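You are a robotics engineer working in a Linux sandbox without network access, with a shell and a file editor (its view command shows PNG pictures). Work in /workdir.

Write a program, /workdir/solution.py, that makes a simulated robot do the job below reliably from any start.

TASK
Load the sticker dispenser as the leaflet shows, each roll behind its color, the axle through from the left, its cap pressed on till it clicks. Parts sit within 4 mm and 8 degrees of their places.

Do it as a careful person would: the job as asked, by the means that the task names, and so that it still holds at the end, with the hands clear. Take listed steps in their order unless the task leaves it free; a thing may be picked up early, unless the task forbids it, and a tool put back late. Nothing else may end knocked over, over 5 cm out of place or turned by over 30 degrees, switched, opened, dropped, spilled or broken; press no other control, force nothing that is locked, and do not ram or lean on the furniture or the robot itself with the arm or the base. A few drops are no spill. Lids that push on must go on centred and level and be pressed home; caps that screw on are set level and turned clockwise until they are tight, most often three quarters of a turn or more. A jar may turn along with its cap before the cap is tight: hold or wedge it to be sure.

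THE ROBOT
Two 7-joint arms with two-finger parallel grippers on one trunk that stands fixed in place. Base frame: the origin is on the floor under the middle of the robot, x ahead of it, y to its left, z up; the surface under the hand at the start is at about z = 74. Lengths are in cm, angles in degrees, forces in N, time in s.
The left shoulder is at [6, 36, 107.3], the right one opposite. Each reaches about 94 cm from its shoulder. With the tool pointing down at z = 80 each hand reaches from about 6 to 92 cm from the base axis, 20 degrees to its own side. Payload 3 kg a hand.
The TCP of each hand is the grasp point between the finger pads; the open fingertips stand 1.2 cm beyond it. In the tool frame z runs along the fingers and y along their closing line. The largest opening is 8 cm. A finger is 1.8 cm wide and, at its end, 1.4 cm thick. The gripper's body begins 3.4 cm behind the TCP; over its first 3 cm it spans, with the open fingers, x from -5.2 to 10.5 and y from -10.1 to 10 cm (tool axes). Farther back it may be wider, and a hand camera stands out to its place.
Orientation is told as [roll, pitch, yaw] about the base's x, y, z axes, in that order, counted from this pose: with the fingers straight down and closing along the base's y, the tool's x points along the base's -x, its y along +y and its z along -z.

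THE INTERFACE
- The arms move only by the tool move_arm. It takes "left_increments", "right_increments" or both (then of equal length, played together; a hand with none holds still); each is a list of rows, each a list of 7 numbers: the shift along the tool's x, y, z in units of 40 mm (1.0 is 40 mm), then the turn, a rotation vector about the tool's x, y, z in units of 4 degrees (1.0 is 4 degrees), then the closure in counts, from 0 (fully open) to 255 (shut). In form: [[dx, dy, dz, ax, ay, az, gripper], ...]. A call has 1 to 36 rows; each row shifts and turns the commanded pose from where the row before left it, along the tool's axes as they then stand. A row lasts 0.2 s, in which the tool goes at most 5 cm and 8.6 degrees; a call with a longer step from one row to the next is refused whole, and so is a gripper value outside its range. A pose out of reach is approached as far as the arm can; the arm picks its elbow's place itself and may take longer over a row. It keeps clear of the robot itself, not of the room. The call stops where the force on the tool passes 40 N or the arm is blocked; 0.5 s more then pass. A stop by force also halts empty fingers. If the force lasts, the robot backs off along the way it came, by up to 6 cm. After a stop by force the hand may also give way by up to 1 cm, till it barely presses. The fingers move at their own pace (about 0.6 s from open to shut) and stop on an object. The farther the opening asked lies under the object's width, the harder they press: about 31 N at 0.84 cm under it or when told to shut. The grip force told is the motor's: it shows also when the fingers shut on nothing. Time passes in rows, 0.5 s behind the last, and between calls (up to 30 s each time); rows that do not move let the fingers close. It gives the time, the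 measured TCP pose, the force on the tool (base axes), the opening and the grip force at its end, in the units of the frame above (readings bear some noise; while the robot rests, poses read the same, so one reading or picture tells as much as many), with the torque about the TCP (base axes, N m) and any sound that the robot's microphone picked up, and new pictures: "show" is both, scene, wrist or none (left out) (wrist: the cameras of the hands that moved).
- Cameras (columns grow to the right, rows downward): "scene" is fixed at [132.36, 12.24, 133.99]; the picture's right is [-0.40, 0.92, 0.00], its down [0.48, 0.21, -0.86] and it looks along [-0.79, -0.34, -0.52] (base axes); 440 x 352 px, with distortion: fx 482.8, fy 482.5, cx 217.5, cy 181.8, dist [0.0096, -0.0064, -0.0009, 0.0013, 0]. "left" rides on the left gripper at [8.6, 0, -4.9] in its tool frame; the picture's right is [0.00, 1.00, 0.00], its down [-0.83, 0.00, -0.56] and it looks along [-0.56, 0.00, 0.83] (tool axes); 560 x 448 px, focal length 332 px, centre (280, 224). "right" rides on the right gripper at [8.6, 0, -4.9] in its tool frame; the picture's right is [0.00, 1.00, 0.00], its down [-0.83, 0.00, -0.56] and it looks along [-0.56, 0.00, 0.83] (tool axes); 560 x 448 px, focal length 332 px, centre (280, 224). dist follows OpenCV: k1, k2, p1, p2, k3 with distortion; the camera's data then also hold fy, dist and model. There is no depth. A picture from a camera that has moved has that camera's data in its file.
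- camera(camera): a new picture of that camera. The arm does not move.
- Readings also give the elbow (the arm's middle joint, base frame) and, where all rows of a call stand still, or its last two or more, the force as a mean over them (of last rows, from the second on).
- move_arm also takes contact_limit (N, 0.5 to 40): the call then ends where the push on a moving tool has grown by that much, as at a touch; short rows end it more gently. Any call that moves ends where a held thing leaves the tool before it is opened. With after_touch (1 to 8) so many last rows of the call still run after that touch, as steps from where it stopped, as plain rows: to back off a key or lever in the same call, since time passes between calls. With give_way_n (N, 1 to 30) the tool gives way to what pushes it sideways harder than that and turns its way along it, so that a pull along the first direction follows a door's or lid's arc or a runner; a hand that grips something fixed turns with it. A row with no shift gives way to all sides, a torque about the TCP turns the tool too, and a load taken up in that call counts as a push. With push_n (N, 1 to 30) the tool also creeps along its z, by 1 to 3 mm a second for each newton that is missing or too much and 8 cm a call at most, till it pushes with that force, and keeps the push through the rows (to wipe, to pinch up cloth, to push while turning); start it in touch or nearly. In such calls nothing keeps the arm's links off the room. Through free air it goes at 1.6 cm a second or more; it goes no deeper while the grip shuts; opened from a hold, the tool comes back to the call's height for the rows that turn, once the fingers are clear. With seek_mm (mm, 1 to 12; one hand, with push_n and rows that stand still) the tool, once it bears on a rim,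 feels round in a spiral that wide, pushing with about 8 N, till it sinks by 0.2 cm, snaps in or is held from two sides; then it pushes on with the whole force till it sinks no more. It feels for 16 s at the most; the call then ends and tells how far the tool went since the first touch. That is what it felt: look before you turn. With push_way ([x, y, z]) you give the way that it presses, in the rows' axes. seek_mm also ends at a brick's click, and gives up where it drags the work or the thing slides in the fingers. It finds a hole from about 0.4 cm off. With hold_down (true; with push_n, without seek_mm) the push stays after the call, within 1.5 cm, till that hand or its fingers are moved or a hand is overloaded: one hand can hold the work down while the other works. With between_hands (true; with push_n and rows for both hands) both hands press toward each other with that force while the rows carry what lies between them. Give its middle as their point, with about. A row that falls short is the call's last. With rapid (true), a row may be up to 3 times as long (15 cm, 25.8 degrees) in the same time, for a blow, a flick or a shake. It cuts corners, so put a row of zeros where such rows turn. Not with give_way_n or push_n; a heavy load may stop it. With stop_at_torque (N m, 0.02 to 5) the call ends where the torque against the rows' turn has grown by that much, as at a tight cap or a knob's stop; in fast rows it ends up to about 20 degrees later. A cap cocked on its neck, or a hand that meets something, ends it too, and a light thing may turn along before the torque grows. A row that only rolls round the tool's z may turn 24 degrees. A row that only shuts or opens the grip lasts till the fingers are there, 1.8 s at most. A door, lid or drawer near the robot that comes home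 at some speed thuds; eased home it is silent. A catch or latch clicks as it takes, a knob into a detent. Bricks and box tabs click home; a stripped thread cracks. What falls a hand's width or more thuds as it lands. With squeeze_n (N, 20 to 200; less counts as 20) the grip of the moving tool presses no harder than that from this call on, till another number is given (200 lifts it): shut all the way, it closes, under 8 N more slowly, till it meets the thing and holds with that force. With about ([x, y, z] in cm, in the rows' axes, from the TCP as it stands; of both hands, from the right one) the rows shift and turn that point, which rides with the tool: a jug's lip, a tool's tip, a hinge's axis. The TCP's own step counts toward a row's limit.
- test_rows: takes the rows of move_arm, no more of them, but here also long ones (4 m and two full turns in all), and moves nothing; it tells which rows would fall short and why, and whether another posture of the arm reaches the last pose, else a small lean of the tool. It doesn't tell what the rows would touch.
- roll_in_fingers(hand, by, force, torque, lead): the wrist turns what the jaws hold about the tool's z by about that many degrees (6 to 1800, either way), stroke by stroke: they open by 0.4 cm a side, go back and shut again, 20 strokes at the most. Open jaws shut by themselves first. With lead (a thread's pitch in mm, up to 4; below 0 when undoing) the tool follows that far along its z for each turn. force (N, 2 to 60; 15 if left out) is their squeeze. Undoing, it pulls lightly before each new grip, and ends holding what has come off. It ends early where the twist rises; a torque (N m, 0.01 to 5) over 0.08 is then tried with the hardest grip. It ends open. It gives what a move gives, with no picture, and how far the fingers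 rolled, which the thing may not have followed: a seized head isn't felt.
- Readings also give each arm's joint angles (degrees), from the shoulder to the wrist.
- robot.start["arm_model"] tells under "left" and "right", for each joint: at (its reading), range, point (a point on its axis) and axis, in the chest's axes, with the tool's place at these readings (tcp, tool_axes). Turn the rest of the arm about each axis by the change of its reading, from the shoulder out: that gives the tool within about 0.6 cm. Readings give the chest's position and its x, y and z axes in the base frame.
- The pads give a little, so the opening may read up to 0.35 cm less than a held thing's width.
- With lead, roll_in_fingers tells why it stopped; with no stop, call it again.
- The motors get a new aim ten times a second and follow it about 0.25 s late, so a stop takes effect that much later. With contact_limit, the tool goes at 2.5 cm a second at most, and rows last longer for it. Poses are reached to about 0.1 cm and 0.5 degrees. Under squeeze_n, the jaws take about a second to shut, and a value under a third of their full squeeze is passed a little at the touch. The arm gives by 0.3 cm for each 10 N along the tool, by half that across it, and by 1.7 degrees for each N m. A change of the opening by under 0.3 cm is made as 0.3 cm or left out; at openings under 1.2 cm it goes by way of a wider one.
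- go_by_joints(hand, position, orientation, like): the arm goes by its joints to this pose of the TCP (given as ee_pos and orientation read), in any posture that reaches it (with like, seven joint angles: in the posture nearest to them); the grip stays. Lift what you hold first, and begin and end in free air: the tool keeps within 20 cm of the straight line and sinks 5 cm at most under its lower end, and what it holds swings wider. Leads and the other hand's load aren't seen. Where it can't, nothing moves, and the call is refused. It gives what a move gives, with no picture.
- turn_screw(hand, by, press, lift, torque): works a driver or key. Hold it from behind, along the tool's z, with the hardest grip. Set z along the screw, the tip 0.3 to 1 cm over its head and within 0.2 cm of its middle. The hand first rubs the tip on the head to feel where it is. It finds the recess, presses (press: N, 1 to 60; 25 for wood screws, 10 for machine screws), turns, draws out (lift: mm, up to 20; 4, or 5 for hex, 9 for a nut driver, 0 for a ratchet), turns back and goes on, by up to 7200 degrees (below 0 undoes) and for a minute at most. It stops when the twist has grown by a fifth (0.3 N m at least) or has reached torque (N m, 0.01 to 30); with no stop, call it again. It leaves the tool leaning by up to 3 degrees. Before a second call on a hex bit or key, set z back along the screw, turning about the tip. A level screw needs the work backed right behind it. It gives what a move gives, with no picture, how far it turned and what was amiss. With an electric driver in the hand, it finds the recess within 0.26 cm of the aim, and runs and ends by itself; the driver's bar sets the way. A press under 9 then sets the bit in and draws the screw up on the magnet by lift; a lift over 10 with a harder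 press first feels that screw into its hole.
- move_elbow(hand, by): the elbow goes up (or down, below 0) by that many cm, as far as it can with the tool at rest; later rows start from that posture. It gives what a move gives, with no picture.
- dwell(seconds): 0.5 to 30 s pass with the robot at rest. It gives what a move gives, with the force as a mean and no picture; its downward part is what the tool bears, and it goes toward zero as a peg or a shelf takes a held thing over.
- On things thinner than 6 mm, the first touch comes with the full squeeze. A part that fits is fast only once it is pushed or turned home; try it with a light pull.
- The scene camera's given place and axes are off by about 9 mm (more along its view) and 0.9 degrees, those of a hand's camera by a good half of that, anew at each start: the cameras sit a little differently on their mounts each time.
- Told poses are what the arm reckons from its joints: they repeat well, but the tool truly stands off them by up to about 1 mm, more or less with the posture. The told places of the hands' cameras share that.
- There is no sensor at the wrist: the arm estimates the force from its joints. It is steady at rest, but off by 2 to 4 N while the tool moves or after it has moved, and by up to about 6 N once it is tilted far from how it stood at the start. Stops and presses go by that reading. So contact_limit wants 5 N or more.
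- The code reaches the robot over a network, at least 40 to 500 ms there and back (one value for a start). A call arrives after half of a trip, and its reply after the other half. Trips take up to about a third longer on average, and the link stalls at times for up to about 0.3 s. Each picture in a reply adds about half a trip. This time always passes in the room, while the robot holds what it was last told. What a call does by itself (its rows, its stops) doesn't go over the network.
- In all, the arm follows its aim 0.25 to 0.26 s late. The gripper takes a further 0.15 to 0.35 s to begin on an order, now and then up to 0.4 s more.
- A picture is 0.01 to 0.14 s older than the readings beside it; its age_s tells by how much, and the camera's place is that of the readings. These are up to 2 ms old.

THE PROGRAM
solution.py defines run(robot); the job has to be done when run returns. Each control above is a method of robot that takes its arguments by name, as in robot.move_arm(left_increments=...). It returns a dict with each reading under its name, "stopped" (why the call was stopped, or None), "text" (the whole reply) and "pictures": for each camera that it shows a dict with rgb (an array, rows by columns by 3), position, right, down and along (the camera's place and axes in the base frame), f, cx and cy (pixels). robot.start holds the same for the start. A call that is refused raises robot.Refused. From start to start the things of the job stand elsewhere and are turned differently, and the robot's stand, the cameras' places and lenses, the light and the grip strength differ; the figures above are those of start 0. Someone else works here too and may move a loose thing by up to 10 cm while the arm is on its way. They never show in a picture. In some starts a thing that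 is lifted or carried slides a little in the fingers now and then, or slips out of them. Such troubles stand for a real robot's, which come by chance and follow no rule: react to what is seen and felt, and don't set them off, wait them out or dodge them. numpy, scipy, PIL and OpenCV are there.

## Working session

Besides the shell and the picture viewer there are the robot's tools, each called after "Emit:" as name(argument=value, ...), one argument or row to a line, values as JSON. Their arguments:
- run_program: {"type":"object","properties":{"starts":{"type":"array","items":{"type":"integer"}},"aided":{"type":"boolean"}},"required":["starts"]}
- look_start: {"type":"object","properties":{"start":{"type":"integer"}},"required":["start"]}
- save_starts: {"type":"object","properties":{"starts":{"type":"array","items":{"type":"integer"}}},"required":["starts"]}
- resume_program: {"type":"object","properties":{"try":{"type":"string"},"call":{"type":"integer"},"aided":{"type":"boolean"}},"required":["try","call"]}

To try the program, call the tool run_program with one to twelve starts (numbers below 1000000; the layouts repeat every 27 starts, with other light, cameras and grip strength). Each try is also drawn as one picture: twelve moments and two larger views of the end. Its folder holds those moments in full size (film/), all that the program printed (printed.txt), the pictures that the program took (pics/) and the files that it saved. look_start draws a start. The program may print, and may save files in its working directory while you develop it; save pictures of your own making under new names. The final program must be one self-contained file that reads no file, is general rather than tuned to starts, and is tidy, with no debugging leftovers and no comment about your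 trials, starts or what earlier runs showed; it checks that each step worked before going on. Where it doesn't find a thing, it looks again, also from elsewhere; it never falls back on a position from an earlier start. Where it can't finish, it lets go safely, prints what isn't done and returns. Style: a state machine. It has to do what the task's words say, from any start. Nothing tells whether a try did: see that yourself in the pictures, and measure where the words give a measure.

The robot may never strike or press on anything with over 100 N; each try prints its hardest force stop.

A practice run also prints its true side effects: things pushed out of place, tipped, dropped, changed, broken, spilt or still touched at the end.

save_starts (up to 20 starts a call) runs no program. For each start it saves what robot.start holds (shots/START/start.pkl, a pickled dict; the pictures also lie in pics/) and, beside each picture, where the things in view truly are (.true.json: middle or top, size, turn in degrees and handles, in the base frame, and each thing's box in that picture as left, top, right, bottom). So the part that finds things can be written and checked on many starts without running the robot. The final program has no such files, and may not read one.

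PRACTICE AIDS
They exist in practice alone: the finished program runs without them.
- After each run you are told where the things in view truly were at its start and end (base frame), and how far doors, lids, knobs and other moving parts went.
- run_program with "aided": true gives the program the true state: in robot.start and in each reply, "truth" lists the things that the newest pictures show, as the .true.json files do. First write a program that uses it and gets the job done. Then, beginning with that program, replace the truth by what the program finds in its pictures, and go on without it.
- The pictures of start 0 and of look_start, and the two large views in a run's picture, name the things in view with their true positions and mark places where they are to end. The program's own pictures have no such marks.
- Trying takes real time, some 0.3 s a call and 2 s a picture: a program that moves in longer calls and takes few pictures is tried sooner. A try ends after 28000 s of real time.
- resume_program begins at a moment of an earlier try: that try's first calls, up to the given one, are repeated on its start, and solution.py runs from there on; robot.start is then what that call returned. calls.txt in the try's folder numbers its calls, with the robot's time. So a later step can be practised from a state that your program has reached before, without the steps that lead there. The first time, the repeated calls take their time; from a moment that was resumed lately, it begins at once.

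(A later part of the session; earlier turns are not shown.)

```bash
cd /workdir && cat src/d_bench.py
```

```text
# How far a fit may shift and turn a thing.
ON_TABLE = (1, 1, 0.002, 0.005, 0.005, 10)
UPRIGHT = (1, 1, 0.5, 0.15, 0.15, 10)
ANYHOW = (1, 1, 1, 10, 10, 10)
IN_PLACE = (0.2, 0.2, 0.15, 1, 1, 1)
IN_FINGERS = (0.5, 0.04, 0.5, 0.4, 8, 0.4)
# The marks by which a thing counts as seen: where it should be, where it may be, and anywhere.
FOUND, SURE, BEYOND_DOUBT = 0.17, 0.25, 0.39
# The table's given height, and by how much pictures may deceive about it: rounded edges make things look lower.
LEVEL, LEVEL_DOUBT = 74.0, (-0.3, 0.1)
TRUNK = (block((-40, 18), span(50), (0, 76)) + block((-40, 5), span(10), (0, 150))
         + Solids(shift(6, span(36), 60) @ ALONG_Z, [(55, 8, 8)] * 2, [True] * 2))
HALF_TURN = turn(Z, [0, 180])
SPINS = turn(X, np.arange(0, 360, 15))

# A tool pose in a part's axes, the width that the fingers find there, the opening with which they come,
# and the offsets from that pose which they make good as they close.
Grasp = collections.namedtuple("Grasp", "pose width opening cost offsets", defaults=[0, shift([0])])
# How a part is put at a site: its seat there, the offsets from the seat by which it comes, the opening to let go.
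Placing = collections.namedtuple("Placing", "grasps seat way play backing", defaults=[None])
# How the other hand takes the thrust meanwhile: ways of its tool in the dispenser's axes, and its opening.
Backing = collections.namedtuple("Backing", "ways opening")


def pointing(x, y, z, yaw=0, tilt=0):
    """A tool pose. At yaw 0 its camera is on the -x side; tilt swings the fingers toward the camera's side."""
    return shift(x, y, z) @ turn(Z, yaw) @ turn(Y, tilt) @ FINGERS_DOWN


def fingertips(tilt):
    """How far the fingertips reach below the TCP."""
    return 1.21 * np.cos(np.radians(tilt)) + 0.9 * abs(np.sin(np.radians(tilt)))


def way(*offsets):
    return shift(*np.transpose(offsets))


class Thing(Body):
    """Something on the bench.

    rests: how it may stand on the table, first the way that it is laid out. first_look: its shape as it is lit there.
    """

    def __init__(self, name, shape, rests=(shift(),)):
        super().__init__(shape, None, ON_TABLE)
        self.name, self.rests, self.first_look = name, rests, shape


class Part(Thing):
    """A thing to be put in its place.

    likeness: the turns that leave it as it is. lookalikes: those that only move its holes. fitting: how it is put in.
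    turnings: how it is laid down anew where it lies wrong for that, the last step first.
    holds: further grasps, good only for getting it out to free ground.
    doubt: the distance and angle by which a picture of it in the fingers may deceive; None if it tells nothing.
    """

    def __init__(self, name, shape, rests, likeness, fitting, turnings=(), holds=(), doubt=None, lookalikes=shift()):
        super().__init__(name, shape, rests)
        self.likeness, self.fitting, self.turnings = likeness.reshape(-1, 4, 4), fitting, turnings
        self.holds, self.doubt, self.lookalikes, self.seated = holds, doubt, lookalikes.reshape(-1, 4, 4), False

    def is_at(self, poses):
        return any(within(alike, pose, 0.6, 8) for alike in self.pose @ self.likeness for pose in poses)


def backing_at(x, opening):
    """The fingertips come down outside of a point on the axle's line and move in against it."""
    tools = [pointing(0, 0, -0.3, yaw, tilt) @ shift(-0.9 if yaw else 0.9, 0, -1.15)
             for yaw, tilt in ((0, -30), (0, -15), (180, 20), (0, -2), (180, 3), (180, 40))]
    point = shift(x, AXLE_Y, AXLE_Z) @ turn(Z, 180 * (x > 0))
    return Backing(np.array([point @ way((-1.5, 0, 9), (-1.5, 0, 0), (0, 0, 0)) @ tool for tool in tools]), opening)


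def laying(grasps, rest, play, lean=0, gap=0.1):
    """A part is set down on the table, leaning by so much from the rest into which it then drops."""
    return Placing(grasps, rest, way((0, 0, 7), (0, 0, gap)) @ turn(Y, lean), play)


# Tool poses in the frame's axes that pinch one of its walls.
BY_WALL = pointing(*grid(span(WALL_X - 0.25), [AXLE_Y], [5.6], span(90), steps(40, 20)).T)


def frame_part():
    by_cradle = [Grasp(pointing(0, AXLE_Y, 2.68, yaw, tilt), 4.86, 6.4, abs(tilt) / 10)
                 for yaw in (0, 180) for tilt in (0, -10, 10)]
    by_ribs = [Grasp(pointing(0, AXLE_Y, 3.0, yaw, tilt), 5.04, 5.7, 1 + abs(tilt) / 10)
               for yaw in (-90, 90) for tilt in (0, -8, 8)]
    return Part("frame", frame_shape(), [shift()], shift(),
                Placing(by_cradle + by_ribs, shift(), way((0, 0, 11), (0, 0, 0)), 5.9))


def plate_part(name, x):
    upright = [Grasp(pointing(0, 0, 2.5, yaw, tilt), 7.0, 8, abs(tilt - 5) / 20)
               for yaw in (0, 180) for tilt in (5, -10, 20, 32)]
    flat = [Grasp(pointing(fingertips(90 - abs(tilt)) - 0.2, 0, z, yaw, tilt), 7.0, 8, cost)
            for z, yaw, tilt, cost in ((2.5, 180, -46, 0), (1.1, 0, 69, 1))]
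    holds = [Grasp(turn(X, spin) @ shift(0, 0, z) @ turn(Y, tilt) @ pointing(0, 0, out), width, 8, width - 7 + z / 3)
             for spin, width in ((0, 7), (90, 7.4), (180, 7), (270, 7.4))
             for z, tilt, out in ((0, 0, 2.5), (0, 25, 2.2), (0, 50, 1.7), (0, 70, 1.35), (0, 90, 1), (2.6, 90, 1))]
    holds += [Grasp(turn(X, spin) @ pointing(0, 0, 3.3, 90), 0.4, 2.5, 1) for spin in range(0, 360, 30)]
    rests = [shift(0, 0, 4.3), shift(0, 0, 3.7), shift(0, 0, 0.2) @ ALONG_Z]
    part = Part(name, plate_shape("grey or pale"), rests, HALF_TURN,
                Placing(upright, shift(x, AXLE_Y, 4.9), way((0, 0, 9), (0, 0, 2.3), (0, 0, 0)), 7.9),
                [laying(flat, rests[1], 8)], holds, (0.5, 6), SPINS[::6])
    part.first_look = plate_shape("grey")
    return part


def roll_part(tint):
    on_edge = [Grasp(pointing(0, 0, 0.65, yaw), 5.55, 7.2, 0, shift(0, 0, [0, 0.25])) for yaw in (0, 180)]
    flat = [Grasp(pointing(0.75, 0, 0, 0, 65), 5.55, 7.2)]
    holds = [Grasp(turn(Y, tilt) @ pointing(0, 0, 0.7), 5.55, 6.6) for tilt in range(0, 181, 18)]
    holds += [Grasp(pointing(0, 0, 2.4, 90), 2.5, 3.6, 0.5)]
    rests = [shift(0, 0, 3.7), shift(0, 0, 2.8), shift(0, 0, 1.25) @ ALONG_Z]
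    return Part(tint + " roll", roll_shape(tint), rests, HALF_TURN[:, None] @ SPINS,
                Placing(on_edge, shift(BAYS[tint], AXLE_Y, 4.35), way((0, 0, 8), (0, 0, 0.42)), 6.6),
                [laying(flat, rests[1], 6.8, -8, 0.3)], holds, (0.6, 20))


def axle_part():
    by_head = [Grasp(pointing(-7.05, 0, 0.03, yaw, tilt), 2.15, 3.8, cost, shift(0, 0, [0, 0.35]))
               for yaw, tilt, cost in ((180, 9, 0), (180, 18, 0.3), (180, 1, 0.5), (0, 0, 1))]
    holds = [Grasp(pointing(x, 0, 0.6, yaw, tilt), 1.0, 2.8, abs(x + 2) / 8)
             for x in (-4.5, -2, 1, 4) for yaw in (0, 180) for tilt in (0, -25, 25, 50)]
    return Part("axle", axle_shape(), [shift(0, 0, 2.28), shift(0, 0, 0.8) @ turn(Y, 2.7)], SPINS,
                Placing(by_head, shift(-0.22, AXLE_Y, AXLE_Z),
                        way((0, 0, 10), (-15.5, 0, 7), (-15.5, 0, 0), (0, 0, 0)), 3.4, backing_at(WALL_X + 0.1, 3)),
                holds=holds)


def cap_part():
    lying = [Grasp(pointing(0.55, 0, 0.55, yaw, tilt), 2.15, 3.8, cost)
             for yaw, tilt, cost in ((180, -15, 0), (0, 15, 0), (180, -2, 0.3), (0, 2, 0.3))]
    holds = [Grasp(turn(Z, yaw) @ turn(Y, tilt) @ pointing(0, 0, 0.7), 2.15, 3.2, 0, turn(Z, [0, -25, 25]))
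             for yaw in (0, 180) for tilt in range(-90, 91, 30)]
    holds += [Grasp(pointing(0, 0, 0.9, yaw), 2.0, 3.2, 0.3) for yaw in (-90, 90)]
    rests = [shift(0, 0, 1) @ ALONG_Z, shift(0, 0, 1.1)]
    return Part("cap", cap_shape(), rests, SPINS,
                Placing(lying, shift(WALL_X + 1, AXLE_Y, AXLE_Z), way((2.5, 0, 7), (2.5, 0, 0), (0, 0, 0)), 3.4,
                        backing_at(-7.8, 0)),
                [laying([Grasp(end @ pointing(0.7, 0, 0, 0, 68), 2.15, 4)], rests[1] @ end, 3, -24, 0.55)
                 for end in HALF_TURN], holds, lookalikes=HALF_TURN)


def bar_part():
    """A bar that lies with its holes to the sides is stood on end, and from there taken by its other faces."""
    lying = [Grasp(turn(Z, yaw) @ pointing(x, 0, 1.25, 0, tilt), 1.35, 3.4, cost)
             for yaw in (0, 180) for x, tilt, cost in ((0, 0, 0), (4, 10, 1), (4, 22, 1.2))]
    holds = [Grasp(turn(X, spin) @ pointing(x, 0, 0.9, 0, tilt), 1.35, 3, abs(x) / 8)
             for spin in (0, 90) for x in steps(5, 2.5) for tilt in (0, -25, 25, 50)]
    rests = [shift(0, 0, 0.7), shift(0, 0, 6.6) @ ALONG_Z]
    return Part("guide bar", bar_shape(), rests, HALF_TURN[:, None] @ turn(X, [0, 180]),
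                Placing(lying, shift(0, PIN_Y, 3.3), way((0, 0, 8), (0, 0, 2.1), (0, 0, 1.2)), 1.75),
                [laying([Grasp(turn(X, spin) @ pointing(4.8, 0, 0.85, 180, -20), 1.35, 4)], rest, 4)
                 for spin, rest in zip((0, 90), rests)], holds, (0.35, 3), turn(X, [0, 90]))


class Bench:
    """What is known of the table and the things on it."""

    def __init__(self):
        self.level = LEVEL
        self.frame, self.leaflet = frame_part(), Thing("leaflet", leaflet_shape())
        self.plates = [plate_part("left plate", -SLOT_X), plate_part("right plate", SLOT_X)]
        self.rolls = [roll_part(tint) for tint in BAYS]
        self.axle, self.cap, self.bar = axle_part(), cap_part(), bar_part()
        self.parts = [*self.plates, *self.rolls, self.axle, self.cap, self.bar]
        self.in_order = [self.frame, *self.parts]
        self.things = [self.frame, self.leaflet, *self.rolls, *self.plates, self.axle, self.cap, self.bar]
        self.clear()

    def clear(self):
        self.holders = self.bounds = self.margins = Solids()
        for thing in self.things:
            thing.pose = None

    def seat(self, part):
        """From now on the part belongs to the frame."""
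        self.frame.shape.take_in(part.shape.solids.at(part.fitting.seat))
        part.seated, part.pose = True, None

    def solids(self, *left_out):
        return sum((thing.shape.solids.at(thing.pose) for thing in self.things
                    if thing.pose is not None and not thing.hand and thing not in left_out), self.holders)

    def obstacles(self, *left_out):
        return self.solids(*left_out) + self.bounds + TRUNK + block(span(200), span(200), (0, self.level - 0.15))

    def on_table(self, middle, yaw):
        return shift(middle[0], middle[1], self.level) @ turn(Z, yaw)

    def ground(self, step, middle=(65, -5), reach=50):
        """Points of the table within reach of the middle."""
        spots = grid(steps(reach, step), steps(reach, step), [0]) + [middle[0], middle[1], self.level]
        return spots[self.margins.distance(spots) > 0]

    def find(self, thing, views):
        """Looks in the pictures for a thing as it is laid out. Tells whether it is there."""
        step, screens = 1.0 if thing is self.leaflet else 0.6, self.solids(thing)
        body = Body(thing.first_look, None, UPRIGHT)
        poses = resting_poses(body.shape, thing.rests[0], self.ground(step), views, screens, step)
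        thing.mark = best_of(body, ranked(body, poses, views), views, screens, tries=4)
        thing.pose = thing.home = body.pose if thing.mark >= FOUND else None
        return thing.pose is not None

    def locate(self, part, views, last, spots):
        """Gives a part the pose, the last one or any over the spots, that the pictures speak for. Returns its mark."""
        screens = self.solids(part)
        for view in views:
            view.discount(screens + self.margins, self.level)

        def guess(poses, slack, tries, weight=1.0):
            part.slack = slack
            mark = best_of(part, poses, views, screens, tries, (8, 6, 4, 3, 2, 2, 1.5))
            core = carry(part.pose, part.shape.patches[0][1])
            free = np.median(screens.distance(core)) > 0.15 and self.margins.distance(core * [1, 1, 0]).max() > 0
            return mark * weight * (free or slack is IN_PLACE), part.pose

        table = block(span(200), span(200), (0, self.level))
        guesses = [guess(tumbled_poses(part, spots, views, screens + table), ANYHOW, 8), guess(last[None], ANYHOW, 1)]
        guesses += [guess(ranked(part, resting_poses(part.shape, rest, spots, views, screens, 0.6), views),
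                          ON_TABLE, 4, 1.1) for rest in part.rests]
        guesses += [guess(pose[None], ANYHOW, 1) for _, pose in guesses[2:]]
        if part is self.frame:
            guesses.append(guess(self.on_table(where(last), heading(last))[None], ON_TABLE, 1, 1.25))
        else:
            guesses.append(guess(self.way_in(part)[::-1], IN_PLACE, 15, 1.25))
        mark, pose = max(guesses, key=FIRST)
        self.dbg = [round(g[0], 2) for g in guesses]
        alikes = [Body(part.shape, alike, ANYHOW) for alike in pose @ part.lookalikes]
        for alike in alikes:
            fit([(view, alike, screens) for view in views], [alike], (4, 3, 2, 2, 1.5))
        self.dbg += [[round(g.support, 2) for g in alikes]]
        part.pose = self.at_rest(part, max(alikes, key=operator.attrgetter("support")).pose)
        self.is_mistaken(part, views)
        return mark

    def at_rest(self, part, pose):
        """A part's pose, set square on the table if it is nearly so."""
        for rest, alike, lookalike in itertools.product(part.rests, part.likeness, part.lookalikes):
            rest = rest @ alike @ lookalike
            resting = self.on_table(where(pose), heading(pose @ inverse(rest))) @ rest
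            if within(pose, resting, 0.3, 2.5):
                return resting
        return pose

    def is_mistaken(self, part, views):
        """Whether a part has its bores on other sides than was thought; if so, that is put right."""
        poses = part.pose @ part.lookalikes
        best = np.argmax([bores_shown(part.shape, pose, views, self.solids(part)) for pose in poses])
        part.pose = poses[best]
        return best > 0

    def refit(self, thing, poses, view, slack, reaches=(7, 5, 3, 2, 2, 2)):
        """Gives a thing the best of some poses, if the picture shows it at one of them. Tells whether it does."""
        held, screens, before, thing.slack = view.hand.load, self.solids(thing), thing.pose, slack
        if held not in (None, thing):
            screens += held.shape.solids.at(held.placed(view))
        thing.mark = best_of(thing, ranked(thing, poses, [view]), [view], screens, 2, reaches)
        if thing.mark < FOUND:
            thing.pose = before
        return thing.mark >= FOUND

    def track(self, thing, view):
        """Finds a thing anew near where it was. Tells whether it is there."""
        tries = grid(steps(0.75, 0.25), steps(0.75, 0.25), steps(6, 2) * max(1, 4 / thing.shape.radius))
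        poses = shift(*(where(thing.pose) + tries * [1, 1, 0]).T) @ turn(Z, tries[:, 2]) @ attitude(thing.pose)
        return self.refit(thing, poses, view, ON_TABLE)

    def regauge(self, part, view):
        """Gives a held part a new pose if it plainly lies otherwise in the fingers than was thought."""
        if not part.doubt:
            return
        tries, before, part.slack = grid(steps(1.2, 0.12), steps(1.2, 0.12), steps(18, 2)), part.pose, IN_FINGERS
        poses = shift(tries[:, 0], 0, tries[:, 1]) @ turn(Y, tries[:, 2]) @ before
        poses = poses[np.argsort(-edge_marks(part, poses, [view], 3))]
        fits = [(best_of(part, guesses, [view], Solids(), 3, (12, 8, 6, 4, 3, 3)) - handicap, part.pose)
                for guesses, handicap in ((before[None], 0), (poses, 0.05))]
        part.mark, part.pose = max(fits, key=FIRST)
        if part.mark < SURE or within(part.pose, before, *part.doubt):
            part.pose = before

    def sits(self, part, view):
        """Whether the picture shows a part in its place."""
        seat = self.frame.pose @ part.fitting.seat
        return self.refit(part, seat @ shift(steps(0.4, 0.2)), view, IN_PLACE) and part.is_at([seat])

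    def way_in(self, part):
        """The poses through which a part passes on the last stretch to its place."""
        return self.frame.pose @ between(part.fitting.way[-2], shift(), 40) @ part.fitting.seat

    def lay_out(self, views):
        """Works out the stand and the tray from the parts in them, and how far the job's share of the bench goes."""
        stand, tray = (np.mean([where(part.pose) for part in parts], 0) for parts in (self.plates, self.rolls))
        yaw = heading(self.plates[0].pose)
        row = self.on_table(stand, yaw + 180 * round((heading(self.leaflet.pose) - yaw) / 180))
        self.holders = (block(span(3.5), span(3.5), (0, 0.5)) + block(span(3), span(2.7), (0, 1.9))).at(row)
        for side in self.on_table(tray, yaw) @ HALF_TURN:
            self.holders += block(span(9), (0, 3.1), (-2, 0)).at(side @ shift(0, 0, 0.47) @ turn(X, 30))
        (tray_x, _, _), (_, back, _) = carry(inverse(row), np.array([tray, where(self.leaflet.pose)]))
        onward = -np.sign(tray_x)
        wall = block(span(150), (back + 20, back + 60), (-80, 150))
        self.bounds = (wall + block((21 * onward, 90 * onward), span(60), (-1, 30))).at(row)
        edge = Body(table_edge_shape(), None, UPRIGHT)
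        best_of(edge, ranked(edge, row @ shift(tray_x / 2, np.arange(-45, -6, 0.2)), views), views, self.solids())
        front = where(inverse(row) @ edge.pose)[1]
        under = (-self.level - 1, 0.6)
        self.margins = (block(span(150), (front - 90, front), under) + block(span(150), (back + 4, back + 90), under)
                        + block((tray_x - 11 * onward, tray_x - 90 * onward), span(90), under)
                        + block((21 * onward, 150 * onward), span(90), under)).at(row)
        self.margins += block(span(22), (0, 20), under).at(self.leaflet.pose)

    def add_cradle(self):
        cradle = block(span(5.5), span(1.5), (0, 0.5)) + block(span(4.5), span(1.0), (0, 1.7))
        self.holders += cradle.at(self.on_table(where(self.axle.pose), heading(self.axle.pose)))


def calibrate_on_fingers(hand, views):
    """Finds how a hand's camera really sits from where it sees the open fingers. Tells whether it does."""
    hand.table_colour = np.median(np.concatenate([view.colours[~view.glare][::9] for view in views]), 0)
    pads = Body(PADS, shift(), (0.5, 0.5, 0.5, 0.01, 0.01, 0.01), hand)
    offsets = grid(steps(1.5, 0.08), steps(1.5, 0.08), steps(2.7, 0.15)) @ MOUNT[:3, :3].T
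    hand.mount.pose = MOUNT
    mark = best_of(pads, ranked(pads, shift(*offsets.T), views), views, Solids(), tries=1)
    hand.mount.pose = inverse(pads.pose) @ MOUNT
    return mark >= SURE


def calibrate(bench, views, reaches):
    """Fits the cameras' mounts, the table's height and the things found so far to all the pictures at once."""
    hands = {view.hand: Body(PADS, shift(), ON_TABLE, view.hand) for view in views}
    things = [thing for thing in bench.things if thing.pose is not None and thing is not bench.leaflet]
    sightings = [(view, hands[view.hand], Solids()) for view in views]
    sightings += [(view, thing, bench.solids(thing)) for view in views for thing in things]
    for thing in things:
        thing.slack = UPRIGHT
    fit(sightings, [hand.mount for hand in hands] + things, reaches)
    level = np.median([where(thing.pose)[2] - where(thing.rests[0])[2] for thing in things])
    bench.level = level - np.clip(level - LEVEL, *LEVEL_DOUBT)
    for thing in things:
        yaw = heading(thing.pose @ inverse(thing.rests[0]))
        thing.pose = thing.home = bench.on_table(where(thing.pose), yaw) @ thing.rests[0]
    around = carry(bench.frame.pose, grid(steps(14, 1), steps(12, 1), [0]))
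    for hand in hands:
        colours = [[hand.table_colour] * 50]
        for view in views:
            pixels = view.project(around)
            bare = view.shows(pixels) & ~bench.solids().hide(around, where(view.camera)) & (view.hand is hand)
            colours.append(view.read(view.colours, pixels[bare & ~view.read(view.glare, pixels)]))
        hand.table_colour = np.median(np.concatenate(colours), 0)
```

```bash
cd /workdir && cat src/e_plan.py
```

```text
HOVER, LIFT = 9, 12
SHOULDER_UP = (0, 16, 0, 0, 0, 0, 0)
EASY = np.array([(-140, -75, -140, 48, -140, 18, -185), (140, 75, 140, 155, 140, 150, 95)])
# The dispenser's half sizes, the finer steps by which its site is sought, and how far off it may come to stand.
FOOT = (7.5, 5.5)
NEARBY = (shift(*grid(steps(1, 0.5), steps(1, 0.5)).T)[:, None] @ turn(Z, steps(5, 5))).reshape(-1, 4, 4)
SLOP = (shift(*grid(span(0.5), span(0.5)).T)[:, None] @ turn(Z, span(1.2))).reshape(-1, 4, 4)


@dataclasses.dataclass
class Choice:
    """A part's trip. hold is the tool's pose in the part's axes, origin the part's pose as it was taken."""

    part: Part
    placing: Placing
    site: np.ndarray
    hand: object
    grasp: Grasp
    hold: np.ndarray
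    backing: int
    origin: np.ndarray = None
    tries: int = 0

    @property
    def pick(self):
        return self.part.pose @ self.hold


def gripper_balls(opening):
    """Balls (x, y, z, radius) in the tool's axes that enclose the gripper with some room to spare."""
    def across(*offsets):
        return np.outer((-1, 1), opening / 2 + np.array(offsets)).ravel()
    return np.vstack([grid(span(0.85), across(0.05, 1.32), [1.1], [0.15]), grid([0], across(0.7), [0.2], [0.9]),
                      grid([0], across(1.5), [-2.3], [1.3]), grid(span(1.4), steps(9.6, 2.4), [-3.9], [1.1]),
                      grid([0], steps(8, 4), [-8.5], [3.2]), grid([0], [0], (-14, -20, -26), [5.8]),
                      [(-3.6, 0, -6.3, 2.9), (5, 0, -7, 2.8), (9.2, 0, -6.6, 3.4)]])


def arm_balls(hand, joints, opening):
    """The middles and radii of balls that enclose a gripper, its load and its forearm."""
    tool, points, axes = hand.kinematics.forward(joints)
    balls = gripper_balls(opening)
    if hand.load:
        balls = np.r_[balls, np.insert(carry(hand.load.pose, hand.load.shape.edges(X + Y)[0][::6]), 3, 0.8, 1)]
    forearm = np.linspace(points[..., 3, :], points[..., 5, :], 6, axis=-2)
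    housing = forearm[..., 3:, :] + 8.5 * hand.kinematics.mirror * axes[..., 5:6, :]
    return (np.concatenate([carry(tool, balls[:, :3]), forearm, housing], -2),
            np.r_[balls[:, 3], 8.5, 8.5, 8.5, 6.5, 5, 7, 5.5, 4.2, 5.6])


def arm_solids(hand):
    """Stubby rods that roughly fill an arm as it stands."""
    middles, radii = arm_balls(hand, hand.joints, hand.gap)
    return Solids(shift(*middles.T), np.outer(radii, (0.7, 0.85, 0.85)), radii > 0)[radii > 2.5]


def clearance(obstacles, middles, radii):
    return (obstacles.distance(middles) - radii).min(-1)


def tightness(room):
    """The cost of having so little room."""
    return np.where(room > 0, np.maximum(0, 1 - room / 1.5) ** 2, np.inf)


def strain(hand, joints):
    """The cost of a posture: it grows toward the joints' limits."""
    cost = ((np.maximum(0, np.maximum(EASY[0] - joints, joints - EASY[1])) / 10) ** 2).sum(-1)
    allowed = ((joints > hand.kinematics.low + 4) & (joints < hand.kinematics.high - 4)).all(-1)
    return np.where(allowed, cost, np.inf)


def from_above(tools):
    return (tools[..., 2, 2] < -0.3) & (abs(tools[..., 2, 1]) < 0.4)


def outlook(eye, target, yaw):
    """The tool pose that sets the camera at the eye, looking at the target."""
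    x, y, z = turn(Z, -yaw)[:3, :3] @ np.subtract(target, eye)
    camera = shift(*eye) @ turn(Z, yaw) @ turn(X, np.degrees(np.arctan2(y, -z)))
    camera = camera @ turn(Y, -np.degrees(np.arctan2(x, np.hypot(y, z)))) @ FINGERS_DOWN @ turn(Z, 90)
    return camera @ inverse(MOUNT)


class Planner:
    """Chooses where the dispenser stands, which hand takes a part and how, and the ways through the air."""

    def __init__(self, bench, hands):
        self.bench, self.hands, self.tried = bench, hands, collections.Counter()

    def other(self, hand):
        return self.hands[hand is self.hands[0]]

    def staleness(self, *means):
        """The cost of trying yet again what has been tried more than once."""
        return 2 * max(0, self.tried[means] - 1)

    def parked(self, hand):
        return block(span(12), span(11), (-4, 50)).at(shift(*where(hand.park)))

    def rate(self, hand, poses, opening, obstacles):
        """The cost of a hand's passing through rows of poses (the last but two axes), and its balls there."""
        joints = hand.kinematics.solve(poses)
        costs = strain(hand, joints).max(-1)
        middles, radii = arm_balls(hand, np.nan_to_num(joints), opening)
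        able = np.isfinite(costs)
        costs[able] += tightness(clearance(obstacles, middles[able], radii).min(-1))
        return costs, middles, radii

    def backings(self, hand, backing, sites, obstacles, middles, radii):
        """The cost and the number of the best way to back the work at each site, beside the other hand's balls."""
        poses, solve = sites[:, None, None] @ backing.ways, hand.kinematics.solve
        costs, own, own_radii = self.rate(hand, poses, backing.opening, obstacles)
        able = np.nonzero(np.isfinite(costs))
        own, others = own[able], middles[able[0]][:, -3::2, None, radii > 2.5]

        def room(balls):
            gaps = np.linalg.norm(balls[:, None, own_radii > 2.5, None] - others, axis=-1) - radii[radii > 2.5]
            return (gaps.min(-1) - own_radii[own_radii > 2.5]).min((1, 2))

        coming = arm_balls(hand, 0.75 * solve(poses[able][:, 0]) + 0.25 * solve(hand.park), backing.opening)[0]
        costs[able] += tightness(np.minimum(room(own[:, 0]), room(own[:, -1]))) + np.clip(-1 - room(coming), 0, 4)
        costs += [self.staleness(id(backing), k) for k in range(len(backing.ways))]
        return costs.min(1), costs.argmin(1)

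    def puttings(self, hand, placing, grasp, sites, obstacles):
        """The cost of a placing at each site, and the number of the way by which the other hand backs it."""
        helper, poses = self.other(hand), sites[:, None] @ placing.way @ placing.seat @ grasp.pose
        costs, middles, radii = self.rate(hand, poses, placing.play, obstacles + self.parked(helper))
        backings, able = np.zeros(len(sites), int), np.isfinite(costs)
        if placing.backing:
            more, backings[able] = self.backings(helper, placing.backing, sites[able], obstacles, middles[able], radii)
            costs[able] += more
        return costs + grasp.cost, backings

    def takings(self, hand, part, grasp, obstacles):
        """The poses from above that give a grasp of a part, each with its cost and the arm's balls."""
        picks = part.pose @ part.likeness[:, None] @ grasp.offsets @ grasp.pose
        offsets, picks = np.nonzero(from_above(picks))[1], picks[from_above(picks)]
        costs, middles, radii = self.rate(hand, raised(picks[:, None], [0, LIFT / 4, LIFT]), grasp.opening,
                                          obstacles + self.parked(self.other(hand)))
        costs += 10 * abs(picks[:, 2, 1]) + (offsets > 0)
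        return [(picks[k], costs[k], middles[k, 0], radii) for k in np.flatnonzero(np.isfinite(costs))]

    def choose(self, part, placing, sites, extra=0):
        """The best way to take a part to one of the sites, which may have extra costs; None if there is none."""
        bench, options = self.bench, [(np.inf, None)]
        beside = bench.obstacles(part, bench.frame) if placing is part.fitting else bench.obstacles(part)
        for hand, grasp in itertools.product(self.hands, placing.grasps):
            takings = self.takings(hand, part, grasp, bench.obstacles(part))
            if takings:
                costs, backings = self.puttings(hand, placing, grasp, sites, beside)
                costs += extra + self.staleness(hand, id(grasp))
                k = costs.argmin()
                options += [(costs[k] + cost + np.sum(np.divide(apart(hand.pose, pick), (100, 300))),
                             Choice(part, placing, sites[k], hand, grasp, inverse(part.pose) @ pick, backings[k]))
                            for pick, cost, _, _ in takings]
        choice = min(options, key=FIRST)[1]
        if choice:
            self.tried[choice.hand, id(choice.grasp)] += 1
        return choice

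    def ease(self, part, sites):
        """The least cost of fitting a part, in its turn, for the dispenser at each of the sites."""
        bench, never = self.bench, np.full(len(sites), np.inf)
        built = bench.in_order[:bench.in_order.index(part)]
        dispenser = sum((other.shape.solids.at(other.fitting.seat) for other in built), Solids())
        obstacles = bench.obstacles(part, *built)

        def taking(hand, grasp):
            return np.min([never] + [cost + tightness(clearance(dispenser, carry(inverse(sites), middles), radii))
                                     for _, cost, middles, radii in self.takings(hand, part, grasp, obstacles)], 0)

        turns = itertools.product(self.hands, part.turnings[0].grasps if part is bench.cap else ())
        turned, least = np.min([never] + [taking(hand, grasp) for hand, grasp in turns], 0), never
        for hand, grasp in itertools.product(self.hands, part.fitting.grasps):
            costs = np.minimum(turned, taking(hand, grasp))
            able = np.isfinite(costs)
            costs[able] += self.puttings(hand, part.fitting, grasp, sites[able], obstacles)[0]
            least = np.minimum(least, costs)
        return least

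    def ground_costs(self, part, halves, sites):
        """The costs of sites for free ground of the given half sizes. The front edge is shunned."""
        bench = self.bench
        ground = carry(sites, grid(*(np.linspace(*span(half), 5) for half in halves), [0.5]))
        room = (bench.solids(part) + bench.margins).distance(ground).min(-1)
        return tightness((room - 1.2) / 2) + 3 * np.exp(-bench.margins[:1].distance(ground).min(-1) / 4)

    def free_sites(self, part, halves, step, yaws):
        """Poses on the table with free ground of the given half sizes, and their costs."""
        bench = self.bench
        spots = grid(np.arange(36, 80, step), steps(32, step), [bench.level])
        spots = spots[(bench.solids(part) + bench.margins).distance(spots) > min(halves)]
        sites = (shift(*spots.T)[:, None] @ turn(Z, np.arange(0, 360, yaws))).reshape(-1, 4, 4)
        costs = self.ground_costs(part, halves, sites)
        return sites[np.isfinite(costs)], costs[np.isfinite(costs)]

    def shortlist(self, sites, count):
        """So many of the sites for the dispenser as suit the hardest steps best."""
        bench, frame = self.bench, self.bench.frame
        costs = self.ground_costs(frame, FOOT, sites)
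        for part, kept in ((bench.axle, 400), (bench.cap, 150), (frame, count)):
            costs = costs + self.ease(part, sites)
            best = np.argsort(costs)[:kept]
            sites, costs = sites[best], costs[best]
        return sites

    def site(self):
        """The place for the dispenser where all parts are easiest to put in; where it stands if that will do."""
        bench, frame = self.bench, self.bench.frame
        sites = self.shortlist(self.free_sites(frame, FOOT, 2, 15)[0], 30)
        sites = np.r_[sites, self.shortlist((sites[:8, None] @ NEARBY).reshape(-1, 4, 4), 30)]
        costs = self.ground_costs(frame, FOOT, sites) + self.ease(frame, sites)
        if within(frame.pose, bench.on_table(where(frame.pose), heading(frame.pose)), 0.3, 2):
            sites, costs = np.r_[[frame.pose], sites], np.r_[-3, costs]
        for part in bench.parts:
            more = self.ease(part, (sites[:, None] @ SLOP).reshape(-1, 4, 4))
            costs += np.minimum(more * (2 if part.fitting.backing else 1), 200).reshape(-1, len(SLOP)).mean(1)
        self.cost = costs.min()
        return sites[costs.argmin()] if costs.min() < 200 else None

    def laying_down(self, part, placing, sequels):
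        """The best way to lay a part down on free ground, where one of the sequels (hand, grasp, cost) can take it."""
        obstacles = self.bench.obstacles(part)
        if not any(self.takings(hand, part, grasp, obstacles) for hand in self.hands for grasp in placing.grasps):
            return None
        sites, costs = self.free_sites(part, carry(placing.seat, part.shape.points).max(0)[:2] + (1.5, 2.4), 3, 30)
        costs += np.linalg.norm(where(sites) - where(part.pose), axis=1) / 30
        costs += 6 * np.exp(-(self.bench.solids(part) + self.bench.bounds).distance(where(sites) + 6 * Z) / 5)
        near = np.argsort(costs)[:900]
        sites, costs, then = sites[near], costs[near], np.full(len(near), 50.0)
        for hand, grasp, cost in sequels:
            picks = placing.seat @ part.likeness @ grasp.pose
            picks = picks[from_above(picks) & (abs(picks[:, 2, 1]) < 0.14)]
            for pick in picks[::1 + len(picks) // 6]:
                then = np.minimum(then, cost + self.rate(hand, raised((sites @ pick)[:, None], [0, LIFT]),
                                                         grasp.opening + 1.5, obstacles)[0])
        return self.choose(part, placing, sites, costs + then)

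    def as_it_lies(self, part):
        """A placing that takes a part by its easiest hold and sets it down in the same attitude, or None."""
        obstacles = self.bench.obstacles(part)
        takings = [(cost + grasp.cost, pick, grasp) for hand in self.hands for grasp in part.holds
                   for pick, cost, _, _ in self.takings(hand, part, grasp, obstacles)]
        if not takings:
            return None
        _, pick, grasp = min(takings, key=FIRST)
        seat, balls = attitude(pick @ inverse(grasp.pose)), gripper_balls(grasp.opening)
        lowest = min(carry(seat, part.shape.points)[:, 2].min(),
                     (carry(seat @ grasp.pose, balls[:, :3])[:, 2] - balls[:, 3]).min())
        return laying([grasp], raised(seat, -lowest), grasp.opening)

    def sequels(self, part):
        """The hands and grasps, with their costs, by which a part can be put into the dispenser where it stands."""
        site, obstacles = self.bench.frame.pose, self.bench.obstacles(part, self.bench.frame)
        return [(hand, grasp, cost) for hand, grasp in itertools.product(self.hands, part.fitting.grasps)
                for cost in self.puttings(hand, part.fitting, grasp, site[None], obstacles)[0] if np.isfinite(cost)]

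    def turning(self, part):
        """The best way to lay down a part that cannot be fitted from where and how it lies."""
        sequels = self.sequels(part)
        for placing in part.turnings:
            choice = self.laying_down(part, placing, sequels)
            if choice:
                return choice
            sequels += [(hand, grasp, 10) for hand in self.hands for grasp in placing.grasps]
        placing = self.as_it_lies(part)
        return placing and self.laying_down(part, placing, sequels)

    def dragging(self, part):
        """A hand and two poses between which it can drag a part toward open ground within reach; else None."""
        bench, middle, outline = self.bench, where(part.pose), carry(part.pose, part.shape.edges(X + Y)[0])
        ways = where(turn(Z, np.arange(0, 360, 20))[:, None] @ shift([3, 6, 9])).reshape(-1, 3)
        taken, footprint = bench.solids(part) + bench.margins, outline * [1, 1, 0] + (bench.level + 0.3) * Z
        bumps = np.maximum(0.1 - taken.distance(outline + np.linspace(ways / 8, ways, 8)[:, :, None]), 0).max((0, 2))
        reach = np.min([np.linalg.norm(middle + ways - hand.kinematics.shoulder, axis=1) for hand in self.hands], 0)
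        drawbacks = 3 * np.exp(-taken.distance(footprint + ways[:, None]).min(-1) / 2)
        drawbacks += bumps + np.maximum(0, reach - 82) / 2
        if part is bench.frame:
            starts, drawbacks = part.pose @ BY_WALL, drawbacks + 30 * bumps
        else:
            spots = np.r_[[middle], middle + 0.6 * (outline - middle)[::len(outline) // 12]]
            turns = grid(np.arange(0, 360, 30), (0, -28, 28)).T
            starts = (shift(*spots.T)[:, None] @ pointing(0, 0, 0.5, *turns) @ shift(0, 0, -1.2)).reshape(-1, 4, 4)
        options = [(np.inf, None)]
        for hand, k in itertools.product(self.hands, np.argsort(drawbacks)[:8]):
            poses = way(HOVER * Z, 0 * Z, ways[k] / 2, ways[k]) @ starts[:, None]
            costs = self.rate(hand, poses, 0, bench.obstacles(part) + self.parked(self.other(hand)))[0]
            costs += np.linalg.norm(where(starts) - middle, axis=1) / 2 + 5 * drawbacks[k]
            costs += 10 * np.maximum(0, starts[:, :3, 2] @ unit(ways[k]))
            options.append((costs.min(), (hand, *poses[costs.argmin(), 1::2])))
        return min(options, key=FIRST)[1]

    def vantages(self, point):
        """A few hands and poses that give pictures of the table round a point from different sides."""
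        target = np.array([*point[:2], self.bench.level])
        slants, yaws = grid((0, 1, 2), np.arange(0, 360, 22.5)).T
        poses = np.array([outlook(target + turn(Z, yaw)[:3, :3] @ (-15 - 7 * slant, 0, 29 - 2 * slant), target, yaw)
                          for slant, yaw in zip(slants, yaws)])
        costs = np.array([self.rate(hand, poses[:, None], 8, self.bench.obstacles() + self.parked(self.other(hand)))[0]
                          for hand in self.hands]) + 4 * slants
        chosen = []
        while len(chosen) < 4 and np.isfinite(costs.min()):
            side, k = np.unravel_index(costs.argmin(), costs.shape)
            chosen.append((side, k))
            costs += 20 * tightness((abs((yaws - yaws[k] + 180) % 360 - 180) - 30) / 40)
        return [(self.hands[side], poses[k]) for side, k in sorted(chosen)]

    def lookout(self, hand, tool):
        """The tool's pose, set more upright if it leans so far that its camera would miss what lies under it."""
        if -0.45 < tool[2, 0] < 0.75:
            return tool
        rises, tilts, yaws = grid((0, 5), (0, 25 * np.sign(tool[2, 0])), (0, -30, 30, 180)).T
        poses = raised(pointing(*where(tool), heading(tool @ turn(Z, 90)) - 90 + yaws, tilts), rises)
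        costs = self.rate(hand, poses[:, None], 8, self.bench.obstacles())[0] + abs(yaws) / 90 + rises / 5
        return poses[costs.argmin()] if np.isfinite(costs.min()) else tool

    def routes(self, hand, goal):
        """Yields lists of (pose, joints) by which a hand can swing to the goal through free air, the shortest first."""
        things, forward = self.bench.obstacles(), hand.kinematics.forward
        everything = things + arm_solids(self.other(hand))
        postures = np.array([hand.joints, np.nan_to_num(hand.kinematics.solve(goal))])
        halfway = shift(*(where(hand.pose) + where(goal)) / 2) @ attitude(forward(postures.mean(0))[0])
        firsts, lasts = ([[], [raised(pose, 10)], [raised(pose, 22)], [forward(joints - SHOULDER_UP)[0]]]
                         for pose, joints in zip((hand.pose, goal), postures))
        lists = [[*first, *middle, *last, goal] for first in firsts for last in lasts
                 for middle in ([], [raised(halfway, 5)], [raised(halfway, 18)], [hand.park])]
        demands = (1.5, everything), (0.2, everything), (0.2, things)
        for (berth, obstacles), poses in itertools.product(demands, sorted(lists, key=len)):
            stops = hand.kinematics.solve(np.array(poses))
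            if not np.isfinite(strain(hand, stops)).all():
                continue
            path = np.linspace(np.r_[[hand.joints], stops[:-1]], stops, 24)
            tips = where(forward(path)[0])
            astray = np.linalg.norm(tips - np.linspace(tips[0], tips[-1], 24), axis=-1).max()
            sunk = (np.minimum(tips[0, :, 2], tips[-1, :, 2]) - tips[..., 2]).max()
            middles, radii = arm_balls(hand, path, hand.gap)
            room = obstacles.distance(middles) - radii
            at_ends = np.minimum(room[0, 0], np.maximum(room[-1, -1], -radii / 4))
            if astray < 18 and sunk < 4 and (room > np.minimum(at_ends - 0.2, berth)).all():
                yield list(zip(poses, stops))
```

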